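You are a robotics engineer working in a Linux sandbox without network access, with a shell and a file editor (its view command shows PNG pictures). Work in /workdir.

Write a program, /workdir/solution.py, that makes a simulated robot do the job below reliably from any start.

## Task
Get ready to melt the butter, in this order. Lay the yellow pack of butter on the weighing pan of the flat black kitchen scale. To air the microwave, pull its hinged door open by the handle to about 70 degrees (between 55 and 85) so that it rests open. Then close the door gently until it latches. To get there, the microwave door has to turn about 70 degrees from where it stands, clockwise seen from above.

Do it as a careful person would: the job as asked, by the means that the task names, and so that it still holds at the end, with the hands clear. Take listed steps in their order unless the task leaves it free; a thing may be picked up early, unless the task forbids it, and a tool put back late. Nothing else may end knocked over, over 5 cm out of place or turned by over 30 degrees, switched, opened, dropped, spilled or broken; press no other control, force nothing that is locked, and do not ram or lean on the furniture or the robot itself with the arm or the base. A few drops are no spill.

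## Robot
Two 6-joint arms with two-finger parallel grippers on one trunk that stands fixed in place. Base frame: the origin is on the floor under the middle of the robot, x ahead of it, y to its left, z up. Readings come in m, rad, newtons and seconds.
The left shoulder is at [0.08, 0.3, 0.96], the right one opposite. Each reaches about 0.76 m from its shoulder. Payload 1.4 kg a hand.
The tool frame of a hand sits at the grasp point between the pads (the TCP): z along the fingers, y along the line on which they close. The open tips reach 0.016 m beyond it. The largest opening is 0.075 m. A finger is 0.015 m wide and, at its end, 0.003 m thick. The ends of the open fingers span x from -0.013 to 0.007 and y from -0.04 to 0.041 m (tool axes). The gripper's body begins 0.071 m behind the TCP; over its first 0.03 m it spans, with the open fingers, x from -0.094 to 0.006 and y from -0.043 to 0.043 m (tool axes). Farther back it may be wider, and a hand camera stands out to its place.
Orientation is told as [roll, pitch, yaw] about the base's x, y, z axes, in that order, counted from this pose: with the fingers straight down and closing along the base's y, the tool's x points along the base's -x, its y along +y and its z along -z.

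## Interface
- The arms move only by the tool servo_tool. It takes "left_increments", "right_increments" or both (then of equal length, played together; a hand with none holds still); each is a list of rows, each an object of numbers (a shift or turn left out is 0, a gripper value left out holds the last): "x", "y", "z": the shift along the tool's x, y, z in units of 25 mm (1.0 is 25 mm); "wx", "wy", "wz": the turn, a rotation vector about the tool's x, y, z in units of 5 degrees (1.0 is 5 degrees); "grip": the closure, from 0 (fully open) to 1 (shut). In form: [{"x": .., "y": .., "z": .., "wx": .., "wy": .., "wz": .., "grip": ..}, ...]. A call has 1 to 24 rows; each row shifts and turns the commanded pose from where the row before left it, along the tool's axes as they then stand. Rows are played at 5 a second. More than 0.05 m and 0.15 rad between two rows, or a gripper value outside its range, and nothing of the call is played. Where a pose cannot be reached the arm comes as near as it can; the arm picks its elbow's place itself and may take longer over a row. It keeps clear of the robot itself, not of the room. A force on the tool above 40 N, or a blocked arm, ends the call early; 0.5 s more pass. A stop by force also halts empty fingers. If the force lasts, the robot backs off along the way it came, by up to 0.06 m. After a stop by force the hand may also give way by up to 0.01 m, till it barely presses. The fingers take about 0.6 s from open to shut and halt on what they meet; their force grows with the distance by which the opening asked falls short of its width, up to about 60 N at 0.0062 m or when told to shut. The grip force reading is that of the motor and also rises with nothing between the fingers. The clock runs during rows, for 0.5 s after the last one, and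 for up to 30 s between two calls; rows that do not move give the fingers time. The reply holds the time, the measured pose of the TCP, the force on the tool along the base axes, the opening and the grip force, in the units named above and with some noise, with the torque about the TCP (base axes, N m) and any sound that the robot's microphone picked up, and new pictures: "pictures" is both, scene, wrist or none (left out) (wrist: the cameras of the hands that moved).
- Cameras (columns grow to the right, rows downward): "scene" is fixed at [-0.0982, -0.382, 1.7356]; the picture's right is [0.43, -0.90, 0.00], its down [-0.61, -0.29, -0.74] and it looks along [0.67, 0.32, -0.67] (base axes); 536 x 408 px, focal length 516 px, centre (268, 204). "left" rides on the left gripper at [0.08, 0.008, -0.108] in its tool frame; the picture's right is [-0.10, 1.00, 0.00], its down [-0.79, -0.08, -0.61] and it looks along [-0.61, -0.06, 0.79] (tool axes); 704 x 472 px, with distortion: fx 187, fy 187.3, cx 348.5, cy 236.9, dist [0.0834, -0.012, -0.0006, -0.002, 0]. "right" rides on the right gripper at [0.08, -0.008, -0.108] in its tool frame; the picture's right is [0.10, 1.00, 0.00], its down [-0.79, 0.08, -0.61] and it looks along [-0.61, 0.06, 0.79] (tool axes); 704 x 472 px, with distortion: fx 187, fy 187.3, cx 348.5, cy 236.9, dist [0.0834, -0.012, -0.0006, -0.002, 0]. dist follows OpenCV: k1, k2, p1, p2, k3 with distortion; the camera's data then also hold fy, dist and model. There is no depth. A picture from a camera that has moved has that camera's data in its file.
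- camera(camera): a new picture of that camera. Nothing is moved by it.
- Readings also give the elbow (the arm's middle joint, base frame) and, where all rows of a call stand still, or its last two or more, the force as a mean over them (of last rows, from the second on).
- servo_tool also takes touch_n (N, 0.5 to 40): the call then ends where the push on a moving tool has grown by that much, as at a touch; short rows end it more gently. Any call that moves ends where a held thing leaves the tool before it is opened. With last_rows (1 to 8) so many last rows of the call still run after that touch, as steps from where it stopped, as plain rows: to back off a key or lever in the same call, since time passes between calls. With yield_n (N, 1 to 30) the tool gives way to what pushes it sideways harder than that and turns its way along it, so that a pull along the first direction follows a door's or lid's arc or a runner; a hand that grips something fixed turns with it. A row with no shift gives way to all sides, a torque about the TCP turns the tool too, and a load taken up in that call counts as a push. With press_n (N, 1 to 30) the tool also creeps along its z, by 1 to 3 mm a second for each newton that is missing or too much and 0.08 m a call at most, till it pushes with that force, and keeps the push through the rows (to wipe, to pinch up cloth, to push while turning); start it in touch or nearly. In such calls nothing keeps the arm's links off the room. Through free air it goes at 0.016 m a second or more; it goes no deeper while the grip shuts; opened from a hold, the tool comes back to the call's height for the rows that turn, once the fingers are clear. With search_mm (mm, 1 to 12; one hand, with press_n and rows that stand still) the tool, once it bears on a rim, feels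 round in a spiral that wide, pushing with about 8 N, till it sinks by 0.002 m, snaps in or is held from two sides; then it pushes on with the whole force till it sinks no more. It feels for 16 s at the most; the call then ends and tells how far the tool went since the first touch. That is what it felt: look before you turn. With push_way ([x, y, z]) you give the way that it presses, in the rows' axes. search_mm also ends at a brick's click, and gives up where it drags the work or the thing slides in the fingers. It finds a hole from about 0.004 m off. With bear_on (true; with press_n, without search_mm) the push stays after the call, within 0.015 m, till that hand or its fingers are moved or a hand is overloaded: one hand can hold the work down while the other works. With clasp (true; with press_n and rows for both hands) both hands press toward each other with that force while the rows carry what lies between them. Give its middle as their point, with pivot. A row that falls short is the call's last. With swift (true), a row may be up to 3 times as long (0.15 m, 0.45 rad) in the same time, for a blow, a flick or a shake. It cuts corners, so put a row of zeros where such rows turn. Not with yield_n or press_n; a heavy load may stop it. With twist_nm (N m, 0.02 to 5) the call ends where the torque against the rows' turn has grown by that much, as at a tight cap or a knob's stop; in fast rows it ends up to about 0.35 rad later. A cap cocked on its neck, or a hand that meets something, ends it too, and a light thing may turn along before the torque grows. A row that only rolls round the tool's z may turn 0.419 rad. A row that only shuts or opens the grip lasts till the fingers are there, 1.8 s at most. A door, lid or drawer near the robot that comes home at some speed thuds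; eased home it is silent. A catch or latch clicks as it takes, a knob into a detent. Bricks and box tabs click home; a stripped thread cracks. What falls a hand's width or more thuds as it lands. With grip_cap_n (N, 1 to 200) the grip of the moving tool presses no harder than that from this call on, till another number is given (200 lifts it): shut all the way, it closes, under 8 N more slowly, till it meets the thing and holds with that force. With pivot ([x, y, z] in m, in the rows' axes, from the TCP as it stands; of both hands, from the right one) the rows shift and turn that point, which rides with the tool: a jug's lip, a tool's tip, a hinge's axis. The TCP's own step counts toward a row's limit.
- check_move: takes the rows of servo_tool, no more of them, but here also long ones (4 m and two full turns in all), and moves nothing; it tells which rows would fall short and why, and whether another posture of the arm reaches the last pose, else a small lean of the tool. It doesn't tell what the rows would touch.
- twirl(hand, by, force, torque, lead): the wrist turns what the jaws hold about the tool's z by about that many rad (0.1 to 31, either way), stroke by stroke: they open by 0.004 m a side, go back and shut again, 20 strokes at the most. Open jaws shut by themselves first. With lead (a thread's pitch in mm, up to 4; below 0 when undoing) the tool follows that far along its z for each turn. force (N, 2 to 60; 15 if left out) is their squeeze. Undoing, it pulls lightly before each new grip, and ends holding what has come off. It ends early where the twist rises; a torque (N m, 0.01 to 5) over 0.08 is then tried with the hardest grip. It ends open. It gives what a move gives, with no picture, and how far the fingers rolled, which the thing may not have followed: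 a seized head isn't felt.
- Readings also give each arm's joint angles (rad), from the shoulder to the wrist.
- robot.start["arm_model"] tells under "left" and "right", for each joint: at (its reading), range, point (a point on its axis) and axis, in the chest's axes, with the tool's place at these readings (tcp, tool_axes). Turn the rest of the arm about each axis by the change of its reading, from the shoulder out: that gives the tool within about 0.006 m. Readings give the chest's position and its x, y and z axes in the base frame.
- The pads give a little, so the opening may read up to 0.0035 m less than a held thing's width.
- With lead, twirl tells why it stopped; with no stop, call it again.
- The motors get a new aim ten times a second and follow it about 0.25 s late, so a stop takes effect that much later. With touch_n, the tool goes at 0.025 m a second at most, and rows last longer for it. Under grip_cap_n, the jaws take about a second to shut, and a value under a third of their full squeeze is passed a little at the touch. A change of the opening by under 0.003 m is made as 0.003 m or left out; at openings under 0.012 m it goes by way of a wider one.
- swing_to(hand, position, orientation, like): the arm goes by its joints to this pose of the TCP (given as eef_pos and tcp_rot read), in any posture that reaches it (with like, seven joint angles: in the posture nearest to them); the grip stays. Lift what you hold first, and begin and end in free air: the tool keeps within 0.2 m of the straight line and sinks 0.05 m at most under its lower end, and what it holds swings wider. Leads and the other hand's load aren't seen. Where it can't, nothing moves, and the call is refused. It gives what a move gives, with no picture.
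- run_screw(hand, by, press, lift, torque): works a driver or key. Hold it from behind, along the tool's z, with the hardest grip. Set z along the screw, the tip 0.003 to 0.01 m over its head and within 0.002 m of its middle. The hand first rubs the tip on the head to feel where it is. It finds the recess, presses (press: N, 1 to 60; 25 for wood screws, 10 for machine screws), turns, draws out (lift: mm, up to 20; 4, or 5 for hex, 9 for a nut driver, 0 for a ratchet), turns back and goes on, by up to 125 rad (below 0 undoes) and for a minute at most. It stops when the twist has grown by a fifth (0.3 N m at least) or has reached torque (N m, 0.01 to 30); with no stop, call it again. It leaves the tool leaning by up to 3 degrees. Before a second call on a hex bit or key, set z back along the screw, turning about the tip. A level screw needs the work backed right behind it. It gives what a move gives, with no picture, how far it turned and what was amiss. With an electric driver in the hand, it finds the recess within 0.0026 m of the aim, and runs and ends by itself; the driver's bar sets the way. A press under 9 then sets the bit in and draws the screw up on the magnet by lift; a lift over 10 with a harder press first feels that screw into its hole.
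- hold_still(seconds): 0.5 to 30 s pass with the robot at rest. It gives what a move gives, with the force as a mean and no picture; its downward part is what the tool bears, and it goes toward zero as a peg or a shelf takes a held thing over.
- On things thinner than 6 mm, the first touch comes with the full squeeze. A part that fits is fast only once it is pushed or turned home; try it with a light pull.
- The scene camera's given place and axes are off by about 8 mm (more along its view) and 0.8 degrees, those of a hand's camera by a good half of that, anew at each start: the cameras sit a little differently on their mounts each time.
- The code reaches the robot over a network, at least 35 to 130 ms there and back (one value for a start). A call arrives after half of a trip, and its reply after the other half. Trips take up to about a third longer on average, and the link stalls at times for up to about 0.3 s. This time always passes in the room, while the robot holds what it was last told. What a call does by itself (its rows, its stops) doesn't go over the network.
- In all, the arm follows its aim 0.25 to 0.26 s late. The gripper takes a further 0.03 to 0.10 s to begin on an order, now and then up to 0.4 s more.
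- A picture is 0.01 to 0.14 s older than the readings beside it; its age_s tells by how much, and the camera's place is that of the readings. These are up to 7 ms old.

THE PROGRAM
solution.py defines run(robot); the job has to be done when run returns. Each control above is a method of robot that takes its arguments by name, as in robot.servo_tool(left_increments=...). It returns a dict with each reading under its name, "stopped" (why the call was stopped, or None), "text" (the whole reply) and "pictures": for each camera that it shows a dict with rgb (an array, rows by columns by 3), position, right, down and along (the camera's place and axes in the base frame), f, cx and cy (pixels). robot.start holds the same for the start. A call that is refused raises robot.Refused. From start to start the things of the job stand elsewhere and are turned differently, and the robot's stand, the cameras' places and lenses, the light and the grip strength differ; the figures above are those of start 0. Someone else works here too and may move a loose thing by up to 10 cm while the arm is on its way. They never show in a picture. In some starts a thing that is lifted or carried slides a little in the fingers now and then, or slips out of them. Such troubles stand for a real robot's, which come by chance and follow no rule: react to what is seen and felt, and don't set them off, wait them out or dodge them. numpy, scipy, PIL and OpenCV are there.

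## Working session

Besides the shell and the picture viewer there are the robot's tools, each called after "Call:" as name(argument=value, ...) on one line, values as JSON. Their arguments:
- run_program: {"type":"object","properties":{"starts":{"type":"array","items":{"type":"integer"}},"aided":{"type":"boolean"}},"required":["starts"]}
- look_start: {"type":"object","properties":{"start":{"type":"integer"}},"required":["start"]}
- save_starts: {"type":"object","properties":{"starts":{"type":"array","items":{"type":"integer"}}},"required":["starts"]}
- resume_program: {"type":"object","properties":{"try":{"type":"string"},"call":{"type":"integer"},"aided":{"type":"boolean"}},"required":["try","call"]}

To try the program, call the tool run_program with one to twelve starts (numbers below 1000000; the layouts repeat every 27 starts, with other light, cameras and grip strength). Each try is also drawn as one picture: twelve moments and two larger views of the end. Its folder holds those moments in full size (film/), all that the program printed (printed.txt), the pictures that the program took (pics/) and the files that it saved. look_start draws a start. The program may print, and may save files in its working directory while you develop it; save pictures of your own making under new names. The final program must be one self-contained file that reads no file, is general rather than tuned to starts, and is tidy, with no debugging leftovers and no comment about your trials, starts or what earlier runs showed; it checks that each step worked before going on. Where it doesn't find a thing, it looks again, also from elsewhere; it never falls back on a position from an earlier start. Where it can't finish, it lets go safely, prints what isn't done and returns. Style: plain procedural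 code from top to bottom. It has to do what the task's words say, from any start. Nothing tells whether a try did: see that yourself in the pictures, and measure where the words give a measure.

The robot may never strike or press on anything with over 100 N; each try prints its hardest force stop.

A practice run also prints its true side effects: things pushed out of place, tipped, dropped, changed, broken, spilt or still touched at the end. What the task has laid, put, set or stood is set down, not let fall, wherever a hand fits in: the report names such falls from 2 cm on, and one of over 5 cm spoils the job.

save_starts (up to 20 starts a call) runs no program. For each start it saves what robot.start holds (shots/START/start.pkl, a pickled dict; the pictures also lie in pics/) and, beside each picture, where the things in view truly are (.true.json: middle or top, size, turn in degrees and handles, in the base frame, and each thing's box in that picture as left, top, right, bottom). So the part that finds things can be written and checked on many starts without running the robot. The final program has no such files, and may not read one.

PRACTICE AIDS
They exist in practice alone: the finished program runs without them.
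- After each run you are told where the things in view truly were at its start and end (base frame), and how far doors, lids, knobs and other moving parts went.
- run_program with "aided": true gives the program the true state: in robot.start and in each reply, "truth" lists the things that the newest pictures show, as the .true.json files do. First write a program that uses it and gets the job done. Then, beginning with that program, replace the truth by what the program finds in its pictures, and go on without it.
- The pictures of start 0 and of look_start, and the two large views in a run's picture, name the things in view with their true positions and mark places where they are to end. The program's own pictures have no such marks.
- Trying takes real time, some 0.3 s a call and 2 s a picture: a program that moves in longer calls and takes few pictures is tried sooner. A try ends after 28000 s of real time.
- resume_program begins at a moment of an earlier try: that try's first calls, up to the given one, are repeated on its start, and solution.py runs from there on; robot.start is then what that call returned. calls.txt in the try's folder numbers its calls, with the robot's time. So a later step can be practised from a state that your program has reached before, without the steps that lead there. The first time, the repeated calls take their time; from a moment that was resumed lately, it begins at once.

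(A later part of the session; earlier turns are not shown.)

View /workdir/tmp/m0.png

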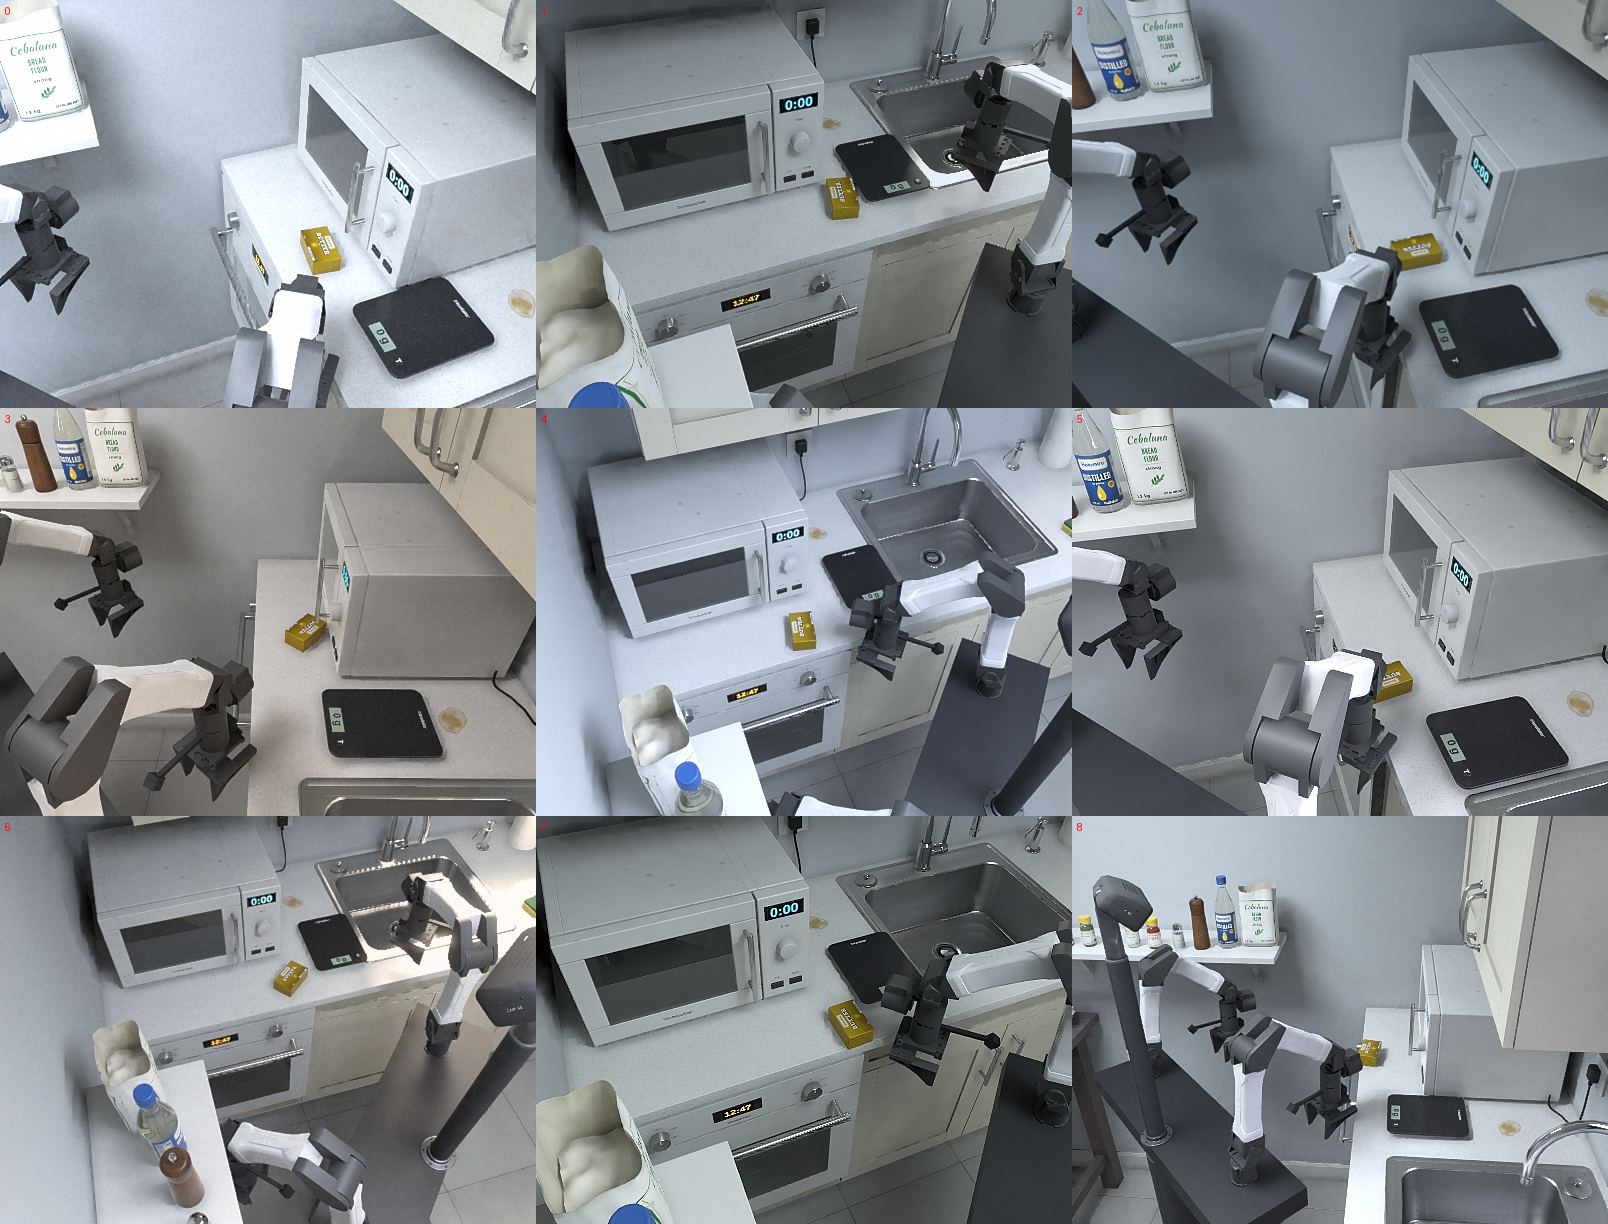

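View /workdir/tmp/m1.png

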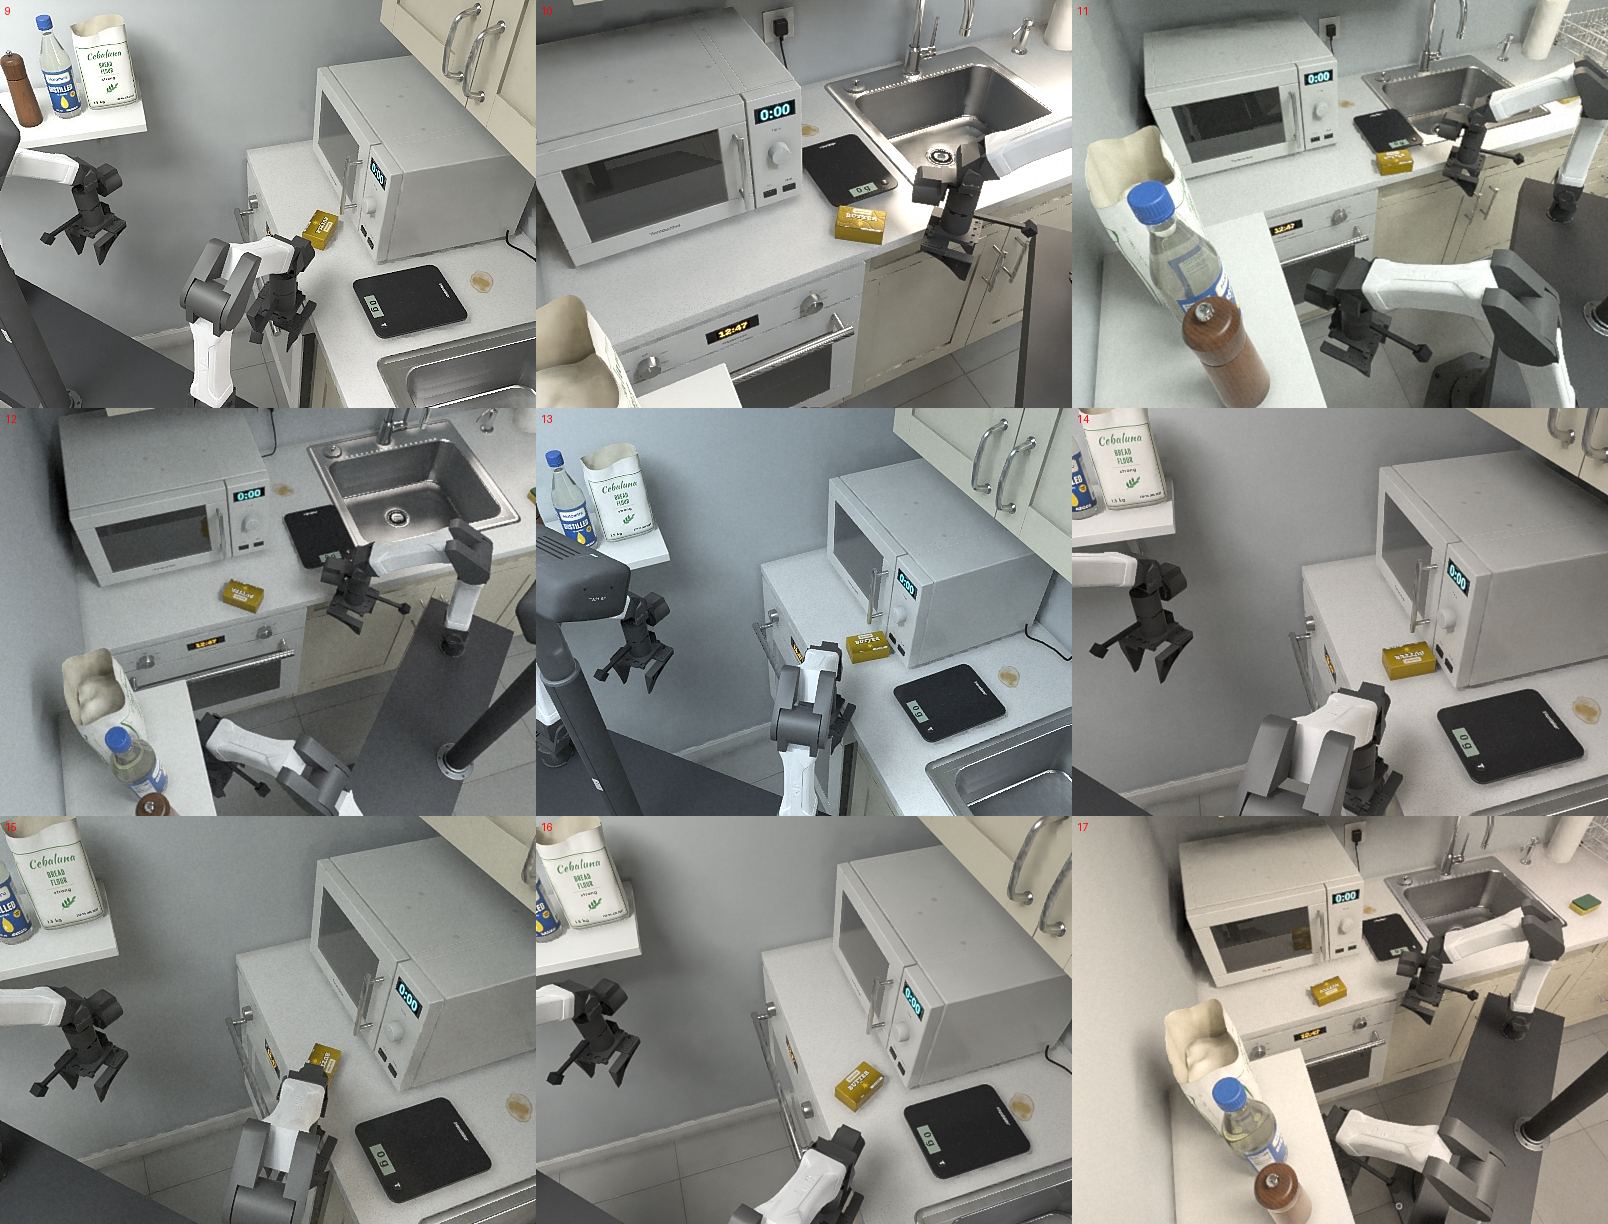

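View /workdir/tmp/m2.png

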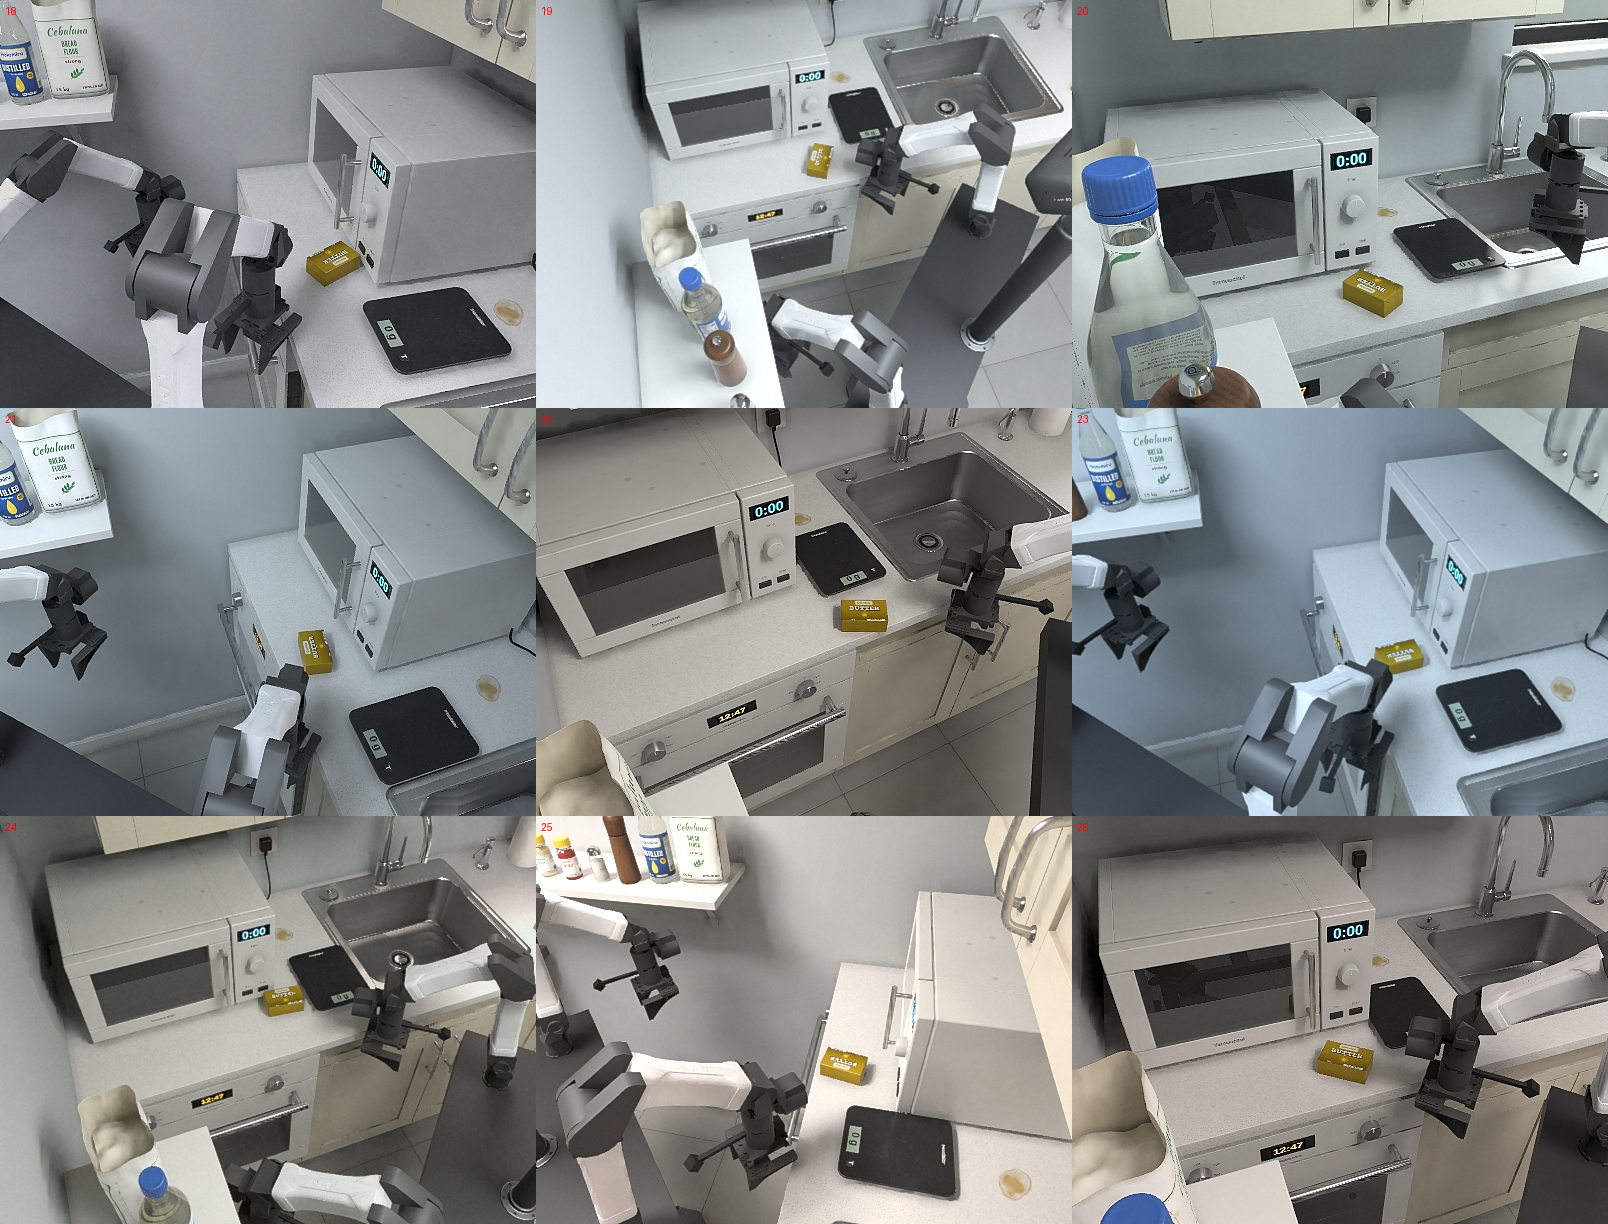

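```bash
cd /workdir && cat > tab.py <<'E'
import json,pickle,numpy as np
np.set_printoptions(precision=3,suppress=True,linewidth=200)
for n in range(40):
    s=pickle.load(open(f'shots/{n}/start.pkl','rb'))
    T={t['name']:t for t in json.load(open(f'shots/{n}/pics/000_scene.true.json'))['things']}
    b=T['butter pack'];d=T['microwave door'];k=T['kitchen scale'];p=T['kitchen scale pan']
    h=np.array(d['handles'][0]);pv=np.array(d['pivot'])
    ax=np.array(T['microwave start button']['axis']) if 'microwave start button' in T else None
    a=np.degrees(np.arctan2(*(pv-h)[[1,0]]))
    print(n,'B',b['centre'],b['size'],b['yaw'],'S',p['top'],p['yaw'],'H',h,'P',pv,'ang %.1f r %.3f'%(a,np.linalg.norm((pv-h)[:2])),ax)
print()
for n in range(40):
    s=pickle.load(open(f'shots/{n}/start.pkl','rb'))
    c=s['pictures']['scene']
    print(n,s['right_eef_pos'],s['right_tcp_rot'],s['left_eef_pos'],s['chest position'],c['position'],c['f'],c['rgb'].shape, s['pictures']['right']['f'],s['pictures']['right']['rgb'].shape, s['right_width'])
E
python3 tab.py
```

```text
0 B [0.636, -0.18, 0.93] [0.1, 0.062, 0.04] -143.0 S [0.553, -0.431, 0.928] -135.0 H [ 0.672 -0.225  1.061] P [ 0.944 -0.006  1.055] ang 38.8 r 0.349 [ 0.71 -0.71  0.  ]
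1 B [0.495, -0.352, 0.93] [0.1, 0.062, 0.04] -58.0 S [0.465, -0.519, 0.928] -135.0 H [ 0.636 -0.26   1.061] P [ 0.909 -0.042  1.055] ang 38.6 r 0.349 [ 0.71 -0.71  0.  ]
2 B [0.591, -0.223, 0.93] [0.1, 0.062, 0.04] 137.0 S [0.503, -0.433, 0.928] -135.0 H [ 0.672 -0.225  1.061] P [ 0.944 -0.006  1.055] ang 38.8 r 0.349 [ 0.71 -0.71  0.  ]
3 B [0.731, -0.132, 0.93] [0.1, 0.062, 0.04] -176.0 S [0.642, -0.43, 0.928] -135.0 H [ 0.742 -0.154  1.061] P [1.015 0.064 1.055] ang 38.6 r 0.349 [ 0.71 -0.71  0.  ]
4 B [0.554, -0.214, 0.93] [0.1, 0.062, 0.04] -58.0 S [0.499, -0.485, 0.928] -135.0 H [ 0.672 -0.225  1.061] P [ 0.944 -0.006  1.055] ang 38.8 r 0.349 [ 0.71 -0.71  0.  ]
5 B [0.514, -0.226, 0.93] [0.1, 0.062, 0.04] 144.0 S [0.506, -0.479, 0.928] -135.0 H [ 0.672 -0.225  1.061] P [ 0.944 -0.006  1.055] ang 38.8 r 0.349 [ 0.71 -0.71  0.  ]
6 B [0.522, -0.274, 0.93] [0.1, 0.062, 0.04] -95.0 S [0.494, -0.49, 0.928] -135.0 H [ 0.672 -0.225  1.061] P [ 0.944 -0.006  1.055] ang 38.8 r 0.349 None
7 B [0.504, -0.309, 0.93] [0.1, 0.062, 0.04] -42.0 S [0.527, -0.528, 0.928] -135.0 H [ 0.707 -0.26   1.061] P [ 0.979 -0.042  1.055] ang 38.7 r 0.349 [ 0.71 -0.71  0.  ]
8 B [0.629, -0.158, 0.93] [0.1, 0.062, 0.04] 36.0 S [0.554, -0.501, 0.928] -135.0 H [ 0.672 -0.296  1.061] P [ 0.944 -0.077  1.055] ang 38.8 r 0.349 [ 0.71 -0.71  0.  ]
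9 B [0.631, -0.257, 0.93] [0.1, 0.062, 0.04] -176.0 S [0.544, -0.544, 0.928] -135.0 H [ 0.672 -0.296  1.061] P [ 0.944 -0.077  1.055] ang 38.8 r 0.349 [ 0.71 -0.71  0.  ]
10 B [0.523, -0.226, 0.93] [0.1, 0.062, 0.04] -171.0 S [0.621, -0.409, 0.928] -135.0 H [ 0.742 -0.154  1.061] P [1.015 0.064 1.055] ang 38.6 r 0.349 [ 0.71 -0.71  0.  ]
11 B [0.544, -0.25, 0.93] [0.1, 0.062, 0.04] -143.0 S [0.634, -0.421, 0.928] -135.0 H [ 0.813 -0.154  1.061] P [1.085 0.064 1.055] ang 38.7 r 0.349 None
12 B [0.617, -0.132, 0.93] [0.1, 0.062, 0.04] 6.0 S [0.54, -0.445, 0.928] -135.0 H [ 0.707 -0.19   1.061] P [0.979 0.029 1.055] ang 38.8 r 0.349 [ 0.71 -0.71  0.  ]
13 B [0.592, -0.274, 0.93] [0.1, 0.062, 0.04] -54.0 S [0.516, -0.516, 0.928] -135.0 H [ 0.636 -0.26   1.061] P [ 0.909 -0.042  1.055] ang 38.6 r 0.349 [ 0.71 -0.71  0.  ]
14 B [0.661, -0.203, 0.93] [0.1, 0.062, 0.04] 133.0 S [0.59, -0.449, 0.928] -135.0 H [ 0.707 -0.19   1.061] P [0.979 0.029 1.055] ang 38.8 r 0.349 [ 0.71 -0.71  0.  ]
15 B [0.547, -0.217, 0.93] [0.1, 0.062, 0.04] -177.0 S [0.474, -0.474, 0.928] -135.0 H [ 0.636 -0.26   1.061] P [ 0.909 -0.042  1.055] ang 38.6 r 0.349 [ 0.71 -0.71  0.  ]
16 B [0.626, -0.257, 0.93] [0.1, 0.062, 0.04] -17.0 S [0.648, -0.507, 0.928] -135.0 H [ 0.742 -0.225  1.061] P [ 1.015 -0.006  1.055] ang 38.7 r 0.350 [ 0.71 -0.71  0.  ]
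17 B [0.617, -0.144, 0.93] [0.1, 0.062, 0.04] 54.0 S [0.556, -0.486, 0.928] -135.0 H [ 0.672 -0.225  1.061] P [ 0.944 -0.006  1.055] ang 38.8 r 0.349 [ 0.71 -0.71  0.  ]
18 B [0.573, -0.287, 0.93] [0.1, 0.062, 0.04] 159.0 S [0.53, -0.53, 0.928] -135.0 H [ 0.636 -0.26   1.061] P [ 0.909 -0.042  1.055] ang 38.6 r 0.349 [ 0.71 -0.71  0.  ]
19 B [0.554, -0.231, 0.93] [0.1, 0.062, 0.04] -72.0 S [0.549, -0.478, 0.928] -135.0 H [ 0.672 -0.225  1.061] P [ 0.944 -0.006  1.055] ang 38.8 r 0.349 [ 0.71 -0.71  0.  ]
20 B [0.527, -0.272, 0.93] [0.1, 0.062, 0.04] -14.0 S [0.465, -0.52, 0.928] -135.0 H [ 0.636 -0.26   1.061] P [ 0.909 -0.042  1.055] ang 38.6 r 0.349 [ 0.71 -0.71  0.  ]
21 B [0.586, -0.211, 0.93] [0.1, 0.062, 0.04] 35.0 S [0.503, -0.482, 0.928] -135.0 H [ 0.672 -0.225  1.061] P [ 0.944 -0.006  1.055] ang 38.8 r 0.349 [ 0.71 -0.71  0.  ]
22 B [0.568, -0.231, 0.93] [0.1, 0.062, 0.04] -161.0 S [0.694, -0.412, 0.928] -135.0 H [ 0.813 -0.154  1.061] P [1.085 0.064 1.055] ang 38.7 r 0.349 None
23 B [0.603, -0.275, 0.93] [0.1, 0.062, 0.04] 137.0 S [0.595, -0.525, 0.928] -135.0 H [ 0.707 -0.26   1.061] P [ 0.979 -0.042  1.055] ang 38.7 r 0.349 [ 0.71 -0.71  0.  ]
24 B [0.634, -0.261, 0.93] [0.1, 0.062, 0.04] -141.0 S [0.569, -0.415, 0.928] -135.0 H [ 0.742 -0.154  1.061] P [1.015 0.064 1.055] ang 38.6 r 0.349 [ 0.71 -0.71  0.  ]
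25 B [0.619, -0.223, 0.93] [0.1, 0.062, 0.04] 125.0 S [0.591, -0.464, 0.928] -135.0 H [ 0.707 -0.26   1.061] P [ 0.979 -0.042  1.055] ang 38.7 r 0.349 [ 0.71 -0.71  0.  ]
26 B [0.553, -0.239, 0.93] [0.1, 0.062, 0.04] -172.0 S [0.52, -0.464, 0.928] -135.0 H [ 0.636 -0.26   1.061] P [ 0.909 -0.042  1.055] ang 38.6 r 0.349 [ 0.71 -0.71  0.  ]
27 B [0.636, -0.18, 0.93] [0.1, 0.062, 0.04] -143.0 S [0.553, -0.431, 0.928] -135.0 H [ 0.672 -0.225  1.061] P [ 0.944 -0.006  1.055] ang 38.8 r 0.349 [ 0.71 -0.71  0.  ]
28 B [0.495, -0.352, 0.93] [0.1, 0.062, 0.04] -58.0 S [0.465, -0.519, 0.928] -135.0 H [ 0.636 -0.26   1.061] P [ 0.909 -0.042  1.055] ang 38.6 r 0.349 [ 0.71 -0.71  0.  ]
29 B [0.591, -0.223, 0.93] [0.1, 0.062, 0.04] 137.0 S [0.503, -0.433, 0.928] -135.0 H [ 0.672 -0.225  1.061] P [ 0.944 -0.006  1.055] ang 38.8 r 0.349 [ 0.71 -0.71  0.  ]
30 B [0.731, -0.132, 0.93] [0.1, 0.062, 0.04] -176.0 S [0.642, -0.43, 0.928] -135.0 H [ 0.742 -0.154  1.061] P [1.015 0.064 1.055] ang 38.6 r 0.349 [ 0.71 -0.71  0.  ]
31 B [0.554, -0.214, 0.93] [0.1, 0.062, 0.04] -58.0 S [0.499, -0.485, 0.928] -135.0 H [ 0.672 -0.225  1.061] P [ 0.944 -0.006  1.055] ang 38.8 r 0.349 [ 0.71 -0.71  0.  ]
32 B [0.514, -0.226, 0.93] [0.1, 0.062, 0.04] 144.0 S [0.506, -0.479, 0.928] -135.0 H [ 0.672 -0.225  1.061] P [ 0.944 -0.006  1.055] ang 38.8 r 0.349 [ 0.71 -0.71  0.  ]
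33 B [0.522, -0.274, 0.93] [0.1, 0.062, 0.04] -95.0 S [0.494, -0.49, 0.928] -135.0 H [ 0.672 -0.225  1.061] P [ 0.944 -0.006  1.055] ang 38.8 r 0.349 None
34 B [0.504, -0.309, 0.93] [0.1, 0.062, 0.04] -42.0 S [0.527, -0.528, 0.928] -135.0 H [ 0.707 -0.26   1.061] P [ 0.979 -0.042  1.055] ang 38.7 r 0.349 [ 0.71 -0.71  0.  ]
35 B [0.629, -0.158, 0.93] [0.1, 0.062, 0.04] 36.0 S [0.554, -0.501, 0.928] -135.0 H [ 0.672 -0.296  1.061] P [ 0.944 -0.077  1.055] ang 38.8 r 0.349 [ 0.71 -0.71  0.  ]
36 B [0.631, -0.257, 0.93] [0.1, 0.062, 0.04] -176.0 S [0.544, -0.544, 0.928] -135.0 H [ 0.672 -0.296  1.061] P [ 0.944 -0.077  1.055] ang 38.8 r 0.349 [ 0.71 -0.71  0.  ]
37 B [0.523, -0.226, 0.93] [0.1, 0.062, 0.04] -171.0 S [0.621, -0.409, 0.928] -135.0 H [ 0.742 -0.154  1.061] P [1.015 0.064 1.055] ang 38.6 r 0.349 [ 0.71 -0.71  0.  ]
38 B [0.544, -0.25, 0.93] [0.1, 0.062, 0.04] -143.0 S [0.634, -0.421, 0.928] -135.0 H [ 0.813 -0.154  1.061] P [1.085 0.064 1.055] ang 38.7 r 0.349 None
39 B [0.617, -0.132, 0.93] [0.1, 0.062, 0.04] 6.0 S [0.54, -0.445, 0.928] -135.0 H [ 0.707 -0.19   1.061] P [0.979 0.029 1.055] ang 38.8 r 0.349 [ 0.71 -0.71  0.  ]

0 [0.2994, -0.2443, 0.8843] [0.005, -0.002, 0.0] [0.3061, 0.2998, 0.8847] [0.0, 0.0001, 0.96] [-0.098 -0.382  1.736] 515.5 (408, 536, 3) 187.0 (472, 704, 3) 0.0751
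1 [0.1902, -0.5201, 0.9829] [0.004, -0.002, -0.002] [0.4875, 0.1997, 0.7733] [-0.0, -0.0001, 0.96] [0.235 0.415 1.725] 494.1 (408, 536, 3) 187.0 (472, 704, 3) 0.0749
2 [0.2996, -0.246, 0.8843] [-0.005, -0.003, 0.0] [0.3031, 0.2979, 0.8878] [-0.0001, 0.0001, 0.96] [-0.089 -0.47   1.698] 469.4 (408, 536, 3) 187.0 (472, 704, 3) 0.075
3 [0.2994, -0.2462, 0.884] [-0.007, -0.002, -0.003] [0.397, 0.3001, 0.8849] [0.0001, 0.0002, 0.9599] [ 0.088 -0.64   1.613] 410.1 (408, 536, 3) 187.0 (472, 704, 3) 0.0749
4 [0.2982, -0.2463, 0.8836] [-0.007, 0.0, 0.0] [0.303, 0.3023, 0.8886] [-0.0, 0.0, 0.96] [0.172 0.606 2.111] 560.5 (408, 536, 3) 187.0 (472, 704, 3) 0.075
5 [0.2992, -0.2462, 0.884] [-0.005, -0.001, 0.0] [0.3063, 0.2982, 0.8843] [-0.0001, 0.0, 0.9599] [-0.143 -0.495  1.67 ] 485.6 (408, 536, 3) 187.0 (472, 704, 3) 0.075
6 [0.209, -0.5097, 0.9829] [-0.002, -0.003, -0.004] [0.3077, 0.3025, 0.8846] [-0.0, 0.0001, 0.9602] [0.096 0.605 2.107] 509.7 (408, 536, 3) 187.0 (472, 704, 3) 0.0749
7 [0.3058, -0.3026, 0.8843] [-0.005, -0.002, 0.0] [0.306, 0.3004, 0.8848] [0.0001, 0.0, 0.96] [0.291 0.455 1.818] 545.2 (408, 536, 3) 187.0 (472, 704, 3) 0.075
8 [0.3061, -0.298, 0.8846] [0.007, -0.002, 0.01] [0.3002, 0.2442, 0.8683] [0.0001, -0.0002, 0.9601] [-0.41  -1.282  1.923] 560.5 (408, 536, 3) 187.0 (472, 704, 3) 0.075
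9 [0.3064, -0.3023, 0.8844] [-0.005, -0.005, 0.0] [0.3004, 0.2458, 0.8719] [-0.0, -0.0001, 0.9599] [-0.339 -0.675  1.938] 560.5 (408, 536, 3) 187.0 (472, 704, 3) 0.0749
10 [0.299, -0.2458, 0.884] [-0.005, -0.002, 0.0] [0.3973, 0.3003, 0.885] [-0.0, -0.0002, 0.96] [0.369 0.526 1.735] 532.6 (408, 536, 3) 187.0 (472, 704, 3) 0.075
11 [0.3058, -0.3004, 0.8843] [0.005, -0.002, 0.002] [0.3981, 0.2997, 0.8853] [-0.0001, -0.0001, 0.9599] [0.343 0.6   1.652] 374.0 (408, 536, 3) 187.0 (472, 704, 3) 0.0749
12 [0.2996, -0.2461, 0.884] [-0.003, -0.002, -0.002] [0.3977, 0.2986, 0.8845] [-0.0001, 0.0, 0.9599] [0.177 0.554 2.115] 527.9 (408, 536, 3) 187.0 (472, 704, 3) 0.0749
13 [0.2997, -0.2459, 0.8841] [-0.005, -0.003, 0.0] [0.3003, 0.2463, 0.8712] [0.0, 0.0001, 0.9601] [-0.369 -0.504  1.982] 560.5 (408, 536, 3) 187.0 (472, 704, 3) 0.0749
14 [0.2976, -0.2466, 0.8839] [-0.009, 0.005, 0.0] [0.3989, 0.3028, 0.8852] [-0.0001, -0.0002, 0.96] [-0.087 -0.455  1.667] 502.0 (408, 536, 3) 187.0 (472, 704, 3) 0.075
15 [0.301, -0.2438, 0.8843] [0.009, -0.007, -0.002] [0.2993, 0.2454, 0.8737] [0.0, -0.0, 0.96] [-0.061 -0.39   1.786] 478.1 (408, 536, 3) 187.0 (472, 704, 3) 0.075
16 [0.307, -0.298, 0.8847] [0.009, -0.007, 0.009] [0.3966, 0.3006, 0.8839] [-0.0001, -0.0002, 0.96] [ 0.065 -0.417  1.839] 478.9 (408, 536, 3) 187.0 (472, 704, 3) 0.075
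17 [0.2992, -0.2443, 0.8841] [0.005, -0.002, 0.0] [0.3078, 0.2998, 0.8844] [-0.0, -0.0001, 0.96] [0.252 0.487 1.775] 359.2 (408, 536, 3) 187.0 (472, 704, 3) 0.075
18 [0.301, -0.2439, 0.8845] [0.009, -0.009, -0.002] [0.4833, 0.1974, 0.767] [-0.0001, -0.0001, 0.96] [-0.136 -0.577  1.581] 473.3 (408, 536, 3) 187.0 (472, 704, 3) 0.075
19 [0.2994, -0.2441, 0.8842] [0.007, -0.002, -0.002] [0.3085, 0.3, 0.8843] [-0.0, 0.0002, 0.96] [0.117 0.573 2.115] 499.4 (408, 536, 3) 187.0 (472, 704, 3) 0.075
20 [0.1955, -0.5184, 0.9797] [0.002, 0.014, -0.002] [0.4786, 0.1835, 0.7672] [0.0, 0.0001, 0.9599] [0.172 0.542 1.547] 560.5 (408, 536, 3) 187.0 (472, 704, 3) 0.075
21 [0.2962, -0.2466, 0.8844] [-0.007, 0.011, 0.002] [0.3077, 0.3025, 0.8855] [0.0002, 0.0, 0.9599] [-0.061 -0.415  1.794] 478.6 (408, 536, 3) 187.0 (472, 704, 3) 0.0749
22 [0.3046, -0.2999, 0.8842] [-0.005, 0.004, 0.009] [0.3976, 0.2998, 0.8849] [-0.0001, -0.0001, 0.9599] [0.446 0.505 1.782] 511.7 (408, 536, 3) 187.0 (472, 704, 3) 0.075
23 [0.3067, -0.2978, 0.8847] [0.007, -0.005, 0.01] [0.3052, 0.3001, 0.8849] [0.0002, 0.0003, 0.96] [-0.085 -0.507  1.738] 464.5 (408, 536, 3) 187.0 (472, 704, 3) 0.0749
24 [0.3015, -0.2455, 0.8842] [-0.004, -0.012, 0.0] [0.3939, 0.3006, 0.8888] [-0.0, -0.0, 0.96] [0.258 0.663 2.052] 560.5 (408, 536, 3) 187.0 (472, 704, 3) 0.075
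25 [0.3068, -0.3021, 0.8844] [-0.005, -0.007, 0.0] [0.3027, 0.2998, 0.8884] [-0.0, 0.0002, 0.9602] [ 0.184 -0.731  1.686] 427.2 (408, 536, 3) 187.0 (472, 704, 3) 0.075
26 [0.2996, -0.2457, 0.884] [-0.005, -0.003, 0.0] [0.4817, 0.1955, 0.7617] [-0.0, -0.0, 0.96] [0.254 0.434 1.668] 522.3 (408, 536, 3) 187.0 (472, 704, 3) 0.075
27 [0.2992, -0.2457, 0.8843] [-0.005, -0.004, -0.001] [0.3062, 0.3025, 0.8851] [-0.0001, -0.0002, 0.9601] [0.327 0.43  1.833] 510.1 (408, 536, 3) 187.0 (472, 704, 3) 0.0751
28 [0.1903, -0.52, 0.9829] [0.004, -0.002, -0.002] [0.4787, 0.1958, 0.7616] [-0.0001, -0.0001, 0.9599] [0.261 0.436 1.709] 499.9 (408, 536, 3) 187.0 (472, 704, 3) 0.0751
29 [0.2986, -0.2437, 0.8841] [0.009, 0.0, 0.0] [0.3049, 0.2996, 0.8878] [-0.0001, -0.0001, 0.9601] [-0.126 -0.469  1.665] 482.5 (408, 536, 3) 187.0 (472, 704, 3) 0.075
30 [0.3, -0.2461, 0.8844] [-0.005, -0.003, -0.001] [0.397, 0.3003, 0.8854] [0.0, -0.0001, 0.9599] [0.357 0.549 1.714] 560.5 (408, 536, 3) 187.0 (472, 704, 3) 0.075
31 [0.2984, -0.2463, 0.8836] [-0.007, 0.002, -0.002] [0.3026, 0.2997, 0.8883] [0.0001, 0.0001, 0.9598] [-0.158 -0.49   1.668] 487.4 (408, 536, 3) 187.0 (472, 704, 3) 0.075
32 [0.2989, -0.2459, 0.884] [-0.005, -0.002, 0.002] [0.3067, 0.3019, 0.8844] [-0.0, -0.0, 0.9601] [0.265 0.451 1.805] 528.2 (408, 536, 3) 187.0 (472, 704, 3) 0.0751
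33 [0.2077, -0.5114, 0.9797] [0.003, 0.014, -0.002] [0.3077, 0.3025, 0.8842] [0.0001, -0.0001, 0.9601] [0.218 0.551 1.708] 367.4 (408, 536, 3) 187.0 (472, 704, 3) 0.0751
34 [0.3057, -0.3023, 0.8846] [-0.005, -0.002, 0.0] [0.3062, 0.3, 0.8852] [-0.0001, 0.0, 0.96] [-0.775 -0.843  1.988] 560.5 (408, 536, 3) 187.0 (472, 704, 3) 0.075
35 [0.3061, -0.2982, 0.8844] [0.007, -0.002, 0.011] [0.3001, 0.2441, 0.868] [-0.0, 0.0001, 0.9601] [0.148 0.528 2.115] 498.2 (408, 536, 3) 187.0 (472, 704, 3) 0.0749
36 [0.3063, -0.2981, 0.8843] [0.005, -0.005, 0.011] [0.3, 0.2457, 0.8722] [-0.0001, -0.0001, 0.9601] [-0.026 -0.485  1.806] 479.1 (408, 536, 3) 187.0 (472, 704, 3) 0.075
37 [0.2991, -0.2464, 0.8839] [-0.009, -0.002, 0.0] [0.3977, 0.3028, 0.8849] [-0.0, -0.0001, 0.9602] [ 0.047 -0.86   1.894] 556.4 (408, 536, 3) 187.0 (472, 704, 3) 0.075
38 [0.3064, -0.3002, 0.8845] [0.007, -0.001, 0.0] [0.398, 0.3027, 0.8861] [0.0001, -0.0, 0.96] [0.364 0.516 1.748] 496.8 (408, 536, 3) 187.0 (472, 704, 3) 0.0749
39 [0.2994, -0.2459, 0.8843] [-0.004, -0.004, -0.002] [0.3976, 0.3006, 0.8848] [0.0, 0.0001, 0.9601] [0.25  0.464 1.759] 379.2 (408, 536, 3) 187.0 (472, 704, 3) 0.075
```

```bash
cd /workdir && cat > tab2.py <<'E'
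import json,pickle,numpy as np
np.set_printoptions(precision=3,suppress=True,linewidth=200)
U=np.array([1,1,0])/2**.5;N=np.array([-1,1,0])/2**.5
allthings={}
for n in range(40):
    T={}
    for c in ['scene','left','right']:
        T.update({t['name']:t for t in json.load(open(f'shots/{n}/pics/000_{c}.true.json'))['things']})
    pv=np.array(T['microwave door']['pivot']);pv[2]=0
    for k,t in T.items():
        p=np.array(t.get('centre',t.get('top')))-pv
        allthings.setdefault(k,[]).append([p@U,p@N,p[2]]+list(t.get('size',[0,0,0])[:2]))
        if 'handles' in t:
            p=np.array(t['handles'][0])-pv
            allthings.setdefault(k+' handle',[]).append([p@U,p@N,p[2],0,0])
        if 'pivot' in t:
            p=np.array(t['pivot'])-pv
            allthings.setdefault(k+' pivot',[]).append([p@U,p@N,p[2],0,0])
    allthings.setdefault('robot',[]).append([-pv@U,-pv@N,0,0,0])
np.set_printoptions(precision=4)
for k,v in allthings.items():
    v=np.array(v);print(k,len(v),v.mean(0),v.min(0)[:2],v.max(0)[:2])
E
python3 tab2.py; python3 -c "
from PIL import Image
a=Image.open('/workdir/shots/10/pics/000_scene.png').crop((0,0,400,290)).resize((1600,1160),Image.LANCZOS);a.save('/workdir/tmp/a.png')"
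```

```text
butter pack 40 [-0.4296  0.1137  0.93    0.1     0.062 ] [-0.6046  0.0396] [-0.28    0.1655]
kitchen scale pan 40 [-0.6248 -0.0363  0.928   0.146   0.14  ] [-0.6633 -0.0948] [-0.5728  0.0099]
microwave door 40 [-0.1868 -0.014   1.061   0.      0.    ] [-0.1874 -0.0141] [-0.1867 -0.0134]
microwave door handle 40 [-0.3471  0.038   1.061   0.      0.    ] [-0.3479  0.0375] [-0.3465  0.0389]
microwave door pivot 40 [0.    0.    1.055 0.    0.   ] [0. 0.] [0. 0.]
kitchen scale tare button 39 [-0.6787  0.0674  0.929   0.      0.    ] [-0.7191  0.0092] [-0.6272  0.1138]
kitchen scale tare button handle 39 [-0.6787  0.0674  0.931   0.      0.    ] [-0.7191  0.0092] [-0.6272  0.1138]
oven temperature dial 38 [-0.413   0.2075  0.816   0.      0.    ] [-0.4137  0.2072] [-0.4122  0.2079]
oven temperature dial handle 38 [-0.413   0.2097  0.816   0.      0.    ] [-0.4137  0.2093] [-0.4122  0.2107]
oven temperature dial pivot 38 [-0.4131  0.1961  0.816   0.      0.    ] [-0.4137  0.1959] [-0.4122  0.1966]
kitchen scale 40 [-0.6247 -0.0183  0.919   0.17    0.22  ] [-0.6633 -0.0771] [-0.5728  0.0276]
microwave start button 35 [-0.4535  0.0024  0.959   0.      0.    ] [-0.454   0.0021] [-0.4533  0.0028]
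microwave start button handle 35 [-0.4537  0.0042  0.959   0.      0.    ] [-0.454   0.0035] [-0.4533  0.0049]
microwave stop button 31 [-0.4095  0.0022  0.959   0.      0.    ] [-0.4101  0.0021] [-0.4094  0.0028]
microwave stop button handle 31 [-0.4093  0.0041  0.959   0.      0.    ] [-0.4101  0.0035] [-0.4087  0.0049]
microwave time dial 35 [-0.4315  0.0115  1.067   0.      0.    ] [-0.432   0.0113] [-0.4313  0.012 ]
microwave time dial handle 35 [-0.4315  0.0137  1.067   0.      0.    ] [-0.432   0.0134] [-0.4306  0.0141]
microwave time dial pivot 35 [-0.4313 -0.      1.067   0.      0.    ] [-0.4313 -0.    ] [-0.4313  0.    ]
white vinegar bottle 17 [-0.0771  0.6569  1.326   0.066   0.066 ] [-0.0771  0.6569] [-0.0771  0.6569]
robot 40 [-0.678  0.687  0.     0.     0.   ] [-0.8125  0.6718] [-0.6131  0.722 ]
oven mode dial 12 [-0.0734  0.2077  0.816   0.      0.    ] [-0.0735  0.2072] [-0.0728  0.2079]
oven mode dial handle 12 [-0.0728  0.21    0.816   0.      0.    ] [-0.0728  0.21  ] [-0.0728  0.21  ]
oven mode dial pivot 12 [-0.0734  0.1964  0.816   0.      0.    ] [-0.0735  0.1959] [-0.0728  0.1966]
oven door 5 [-0.2432  0.1782  0.53    0.      0.    ] [-0.2432  0.1782] [-0.2432  0.1782]
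oven door handle 5 [-0.2432  0.2461  0.725   0.      0.    ] [-0.2432  0.2461] [-0.2432  0.2461]
oven door pivot 5 [-0.2425  0.1916  0.292   0.      0.    ] [-0.2425  0.1916] [-0.2425  0.1916]
pepper mill 17 [-0.0969  0.7418  1.3     0.056   0.056 ] [-0.0976  0.7418] [-0.0969  0.7425]
salt shaker 5 [-0.1068  0.8167  1.254   0.042   0.042 ] [-0.1068  0.8167] [-0.1068  0.8167]
bag of flour 3 [-0.0467  0.5515  1.304   0.121   0.081 ] [-0.0467  0.5515] [-0.0467  0.5515]
chili flake jar 2 [-0.1068  0.9001  1.26    0.043   0.043 ] [-0.1068  0.9001] [-0.1068  0.9001]
```

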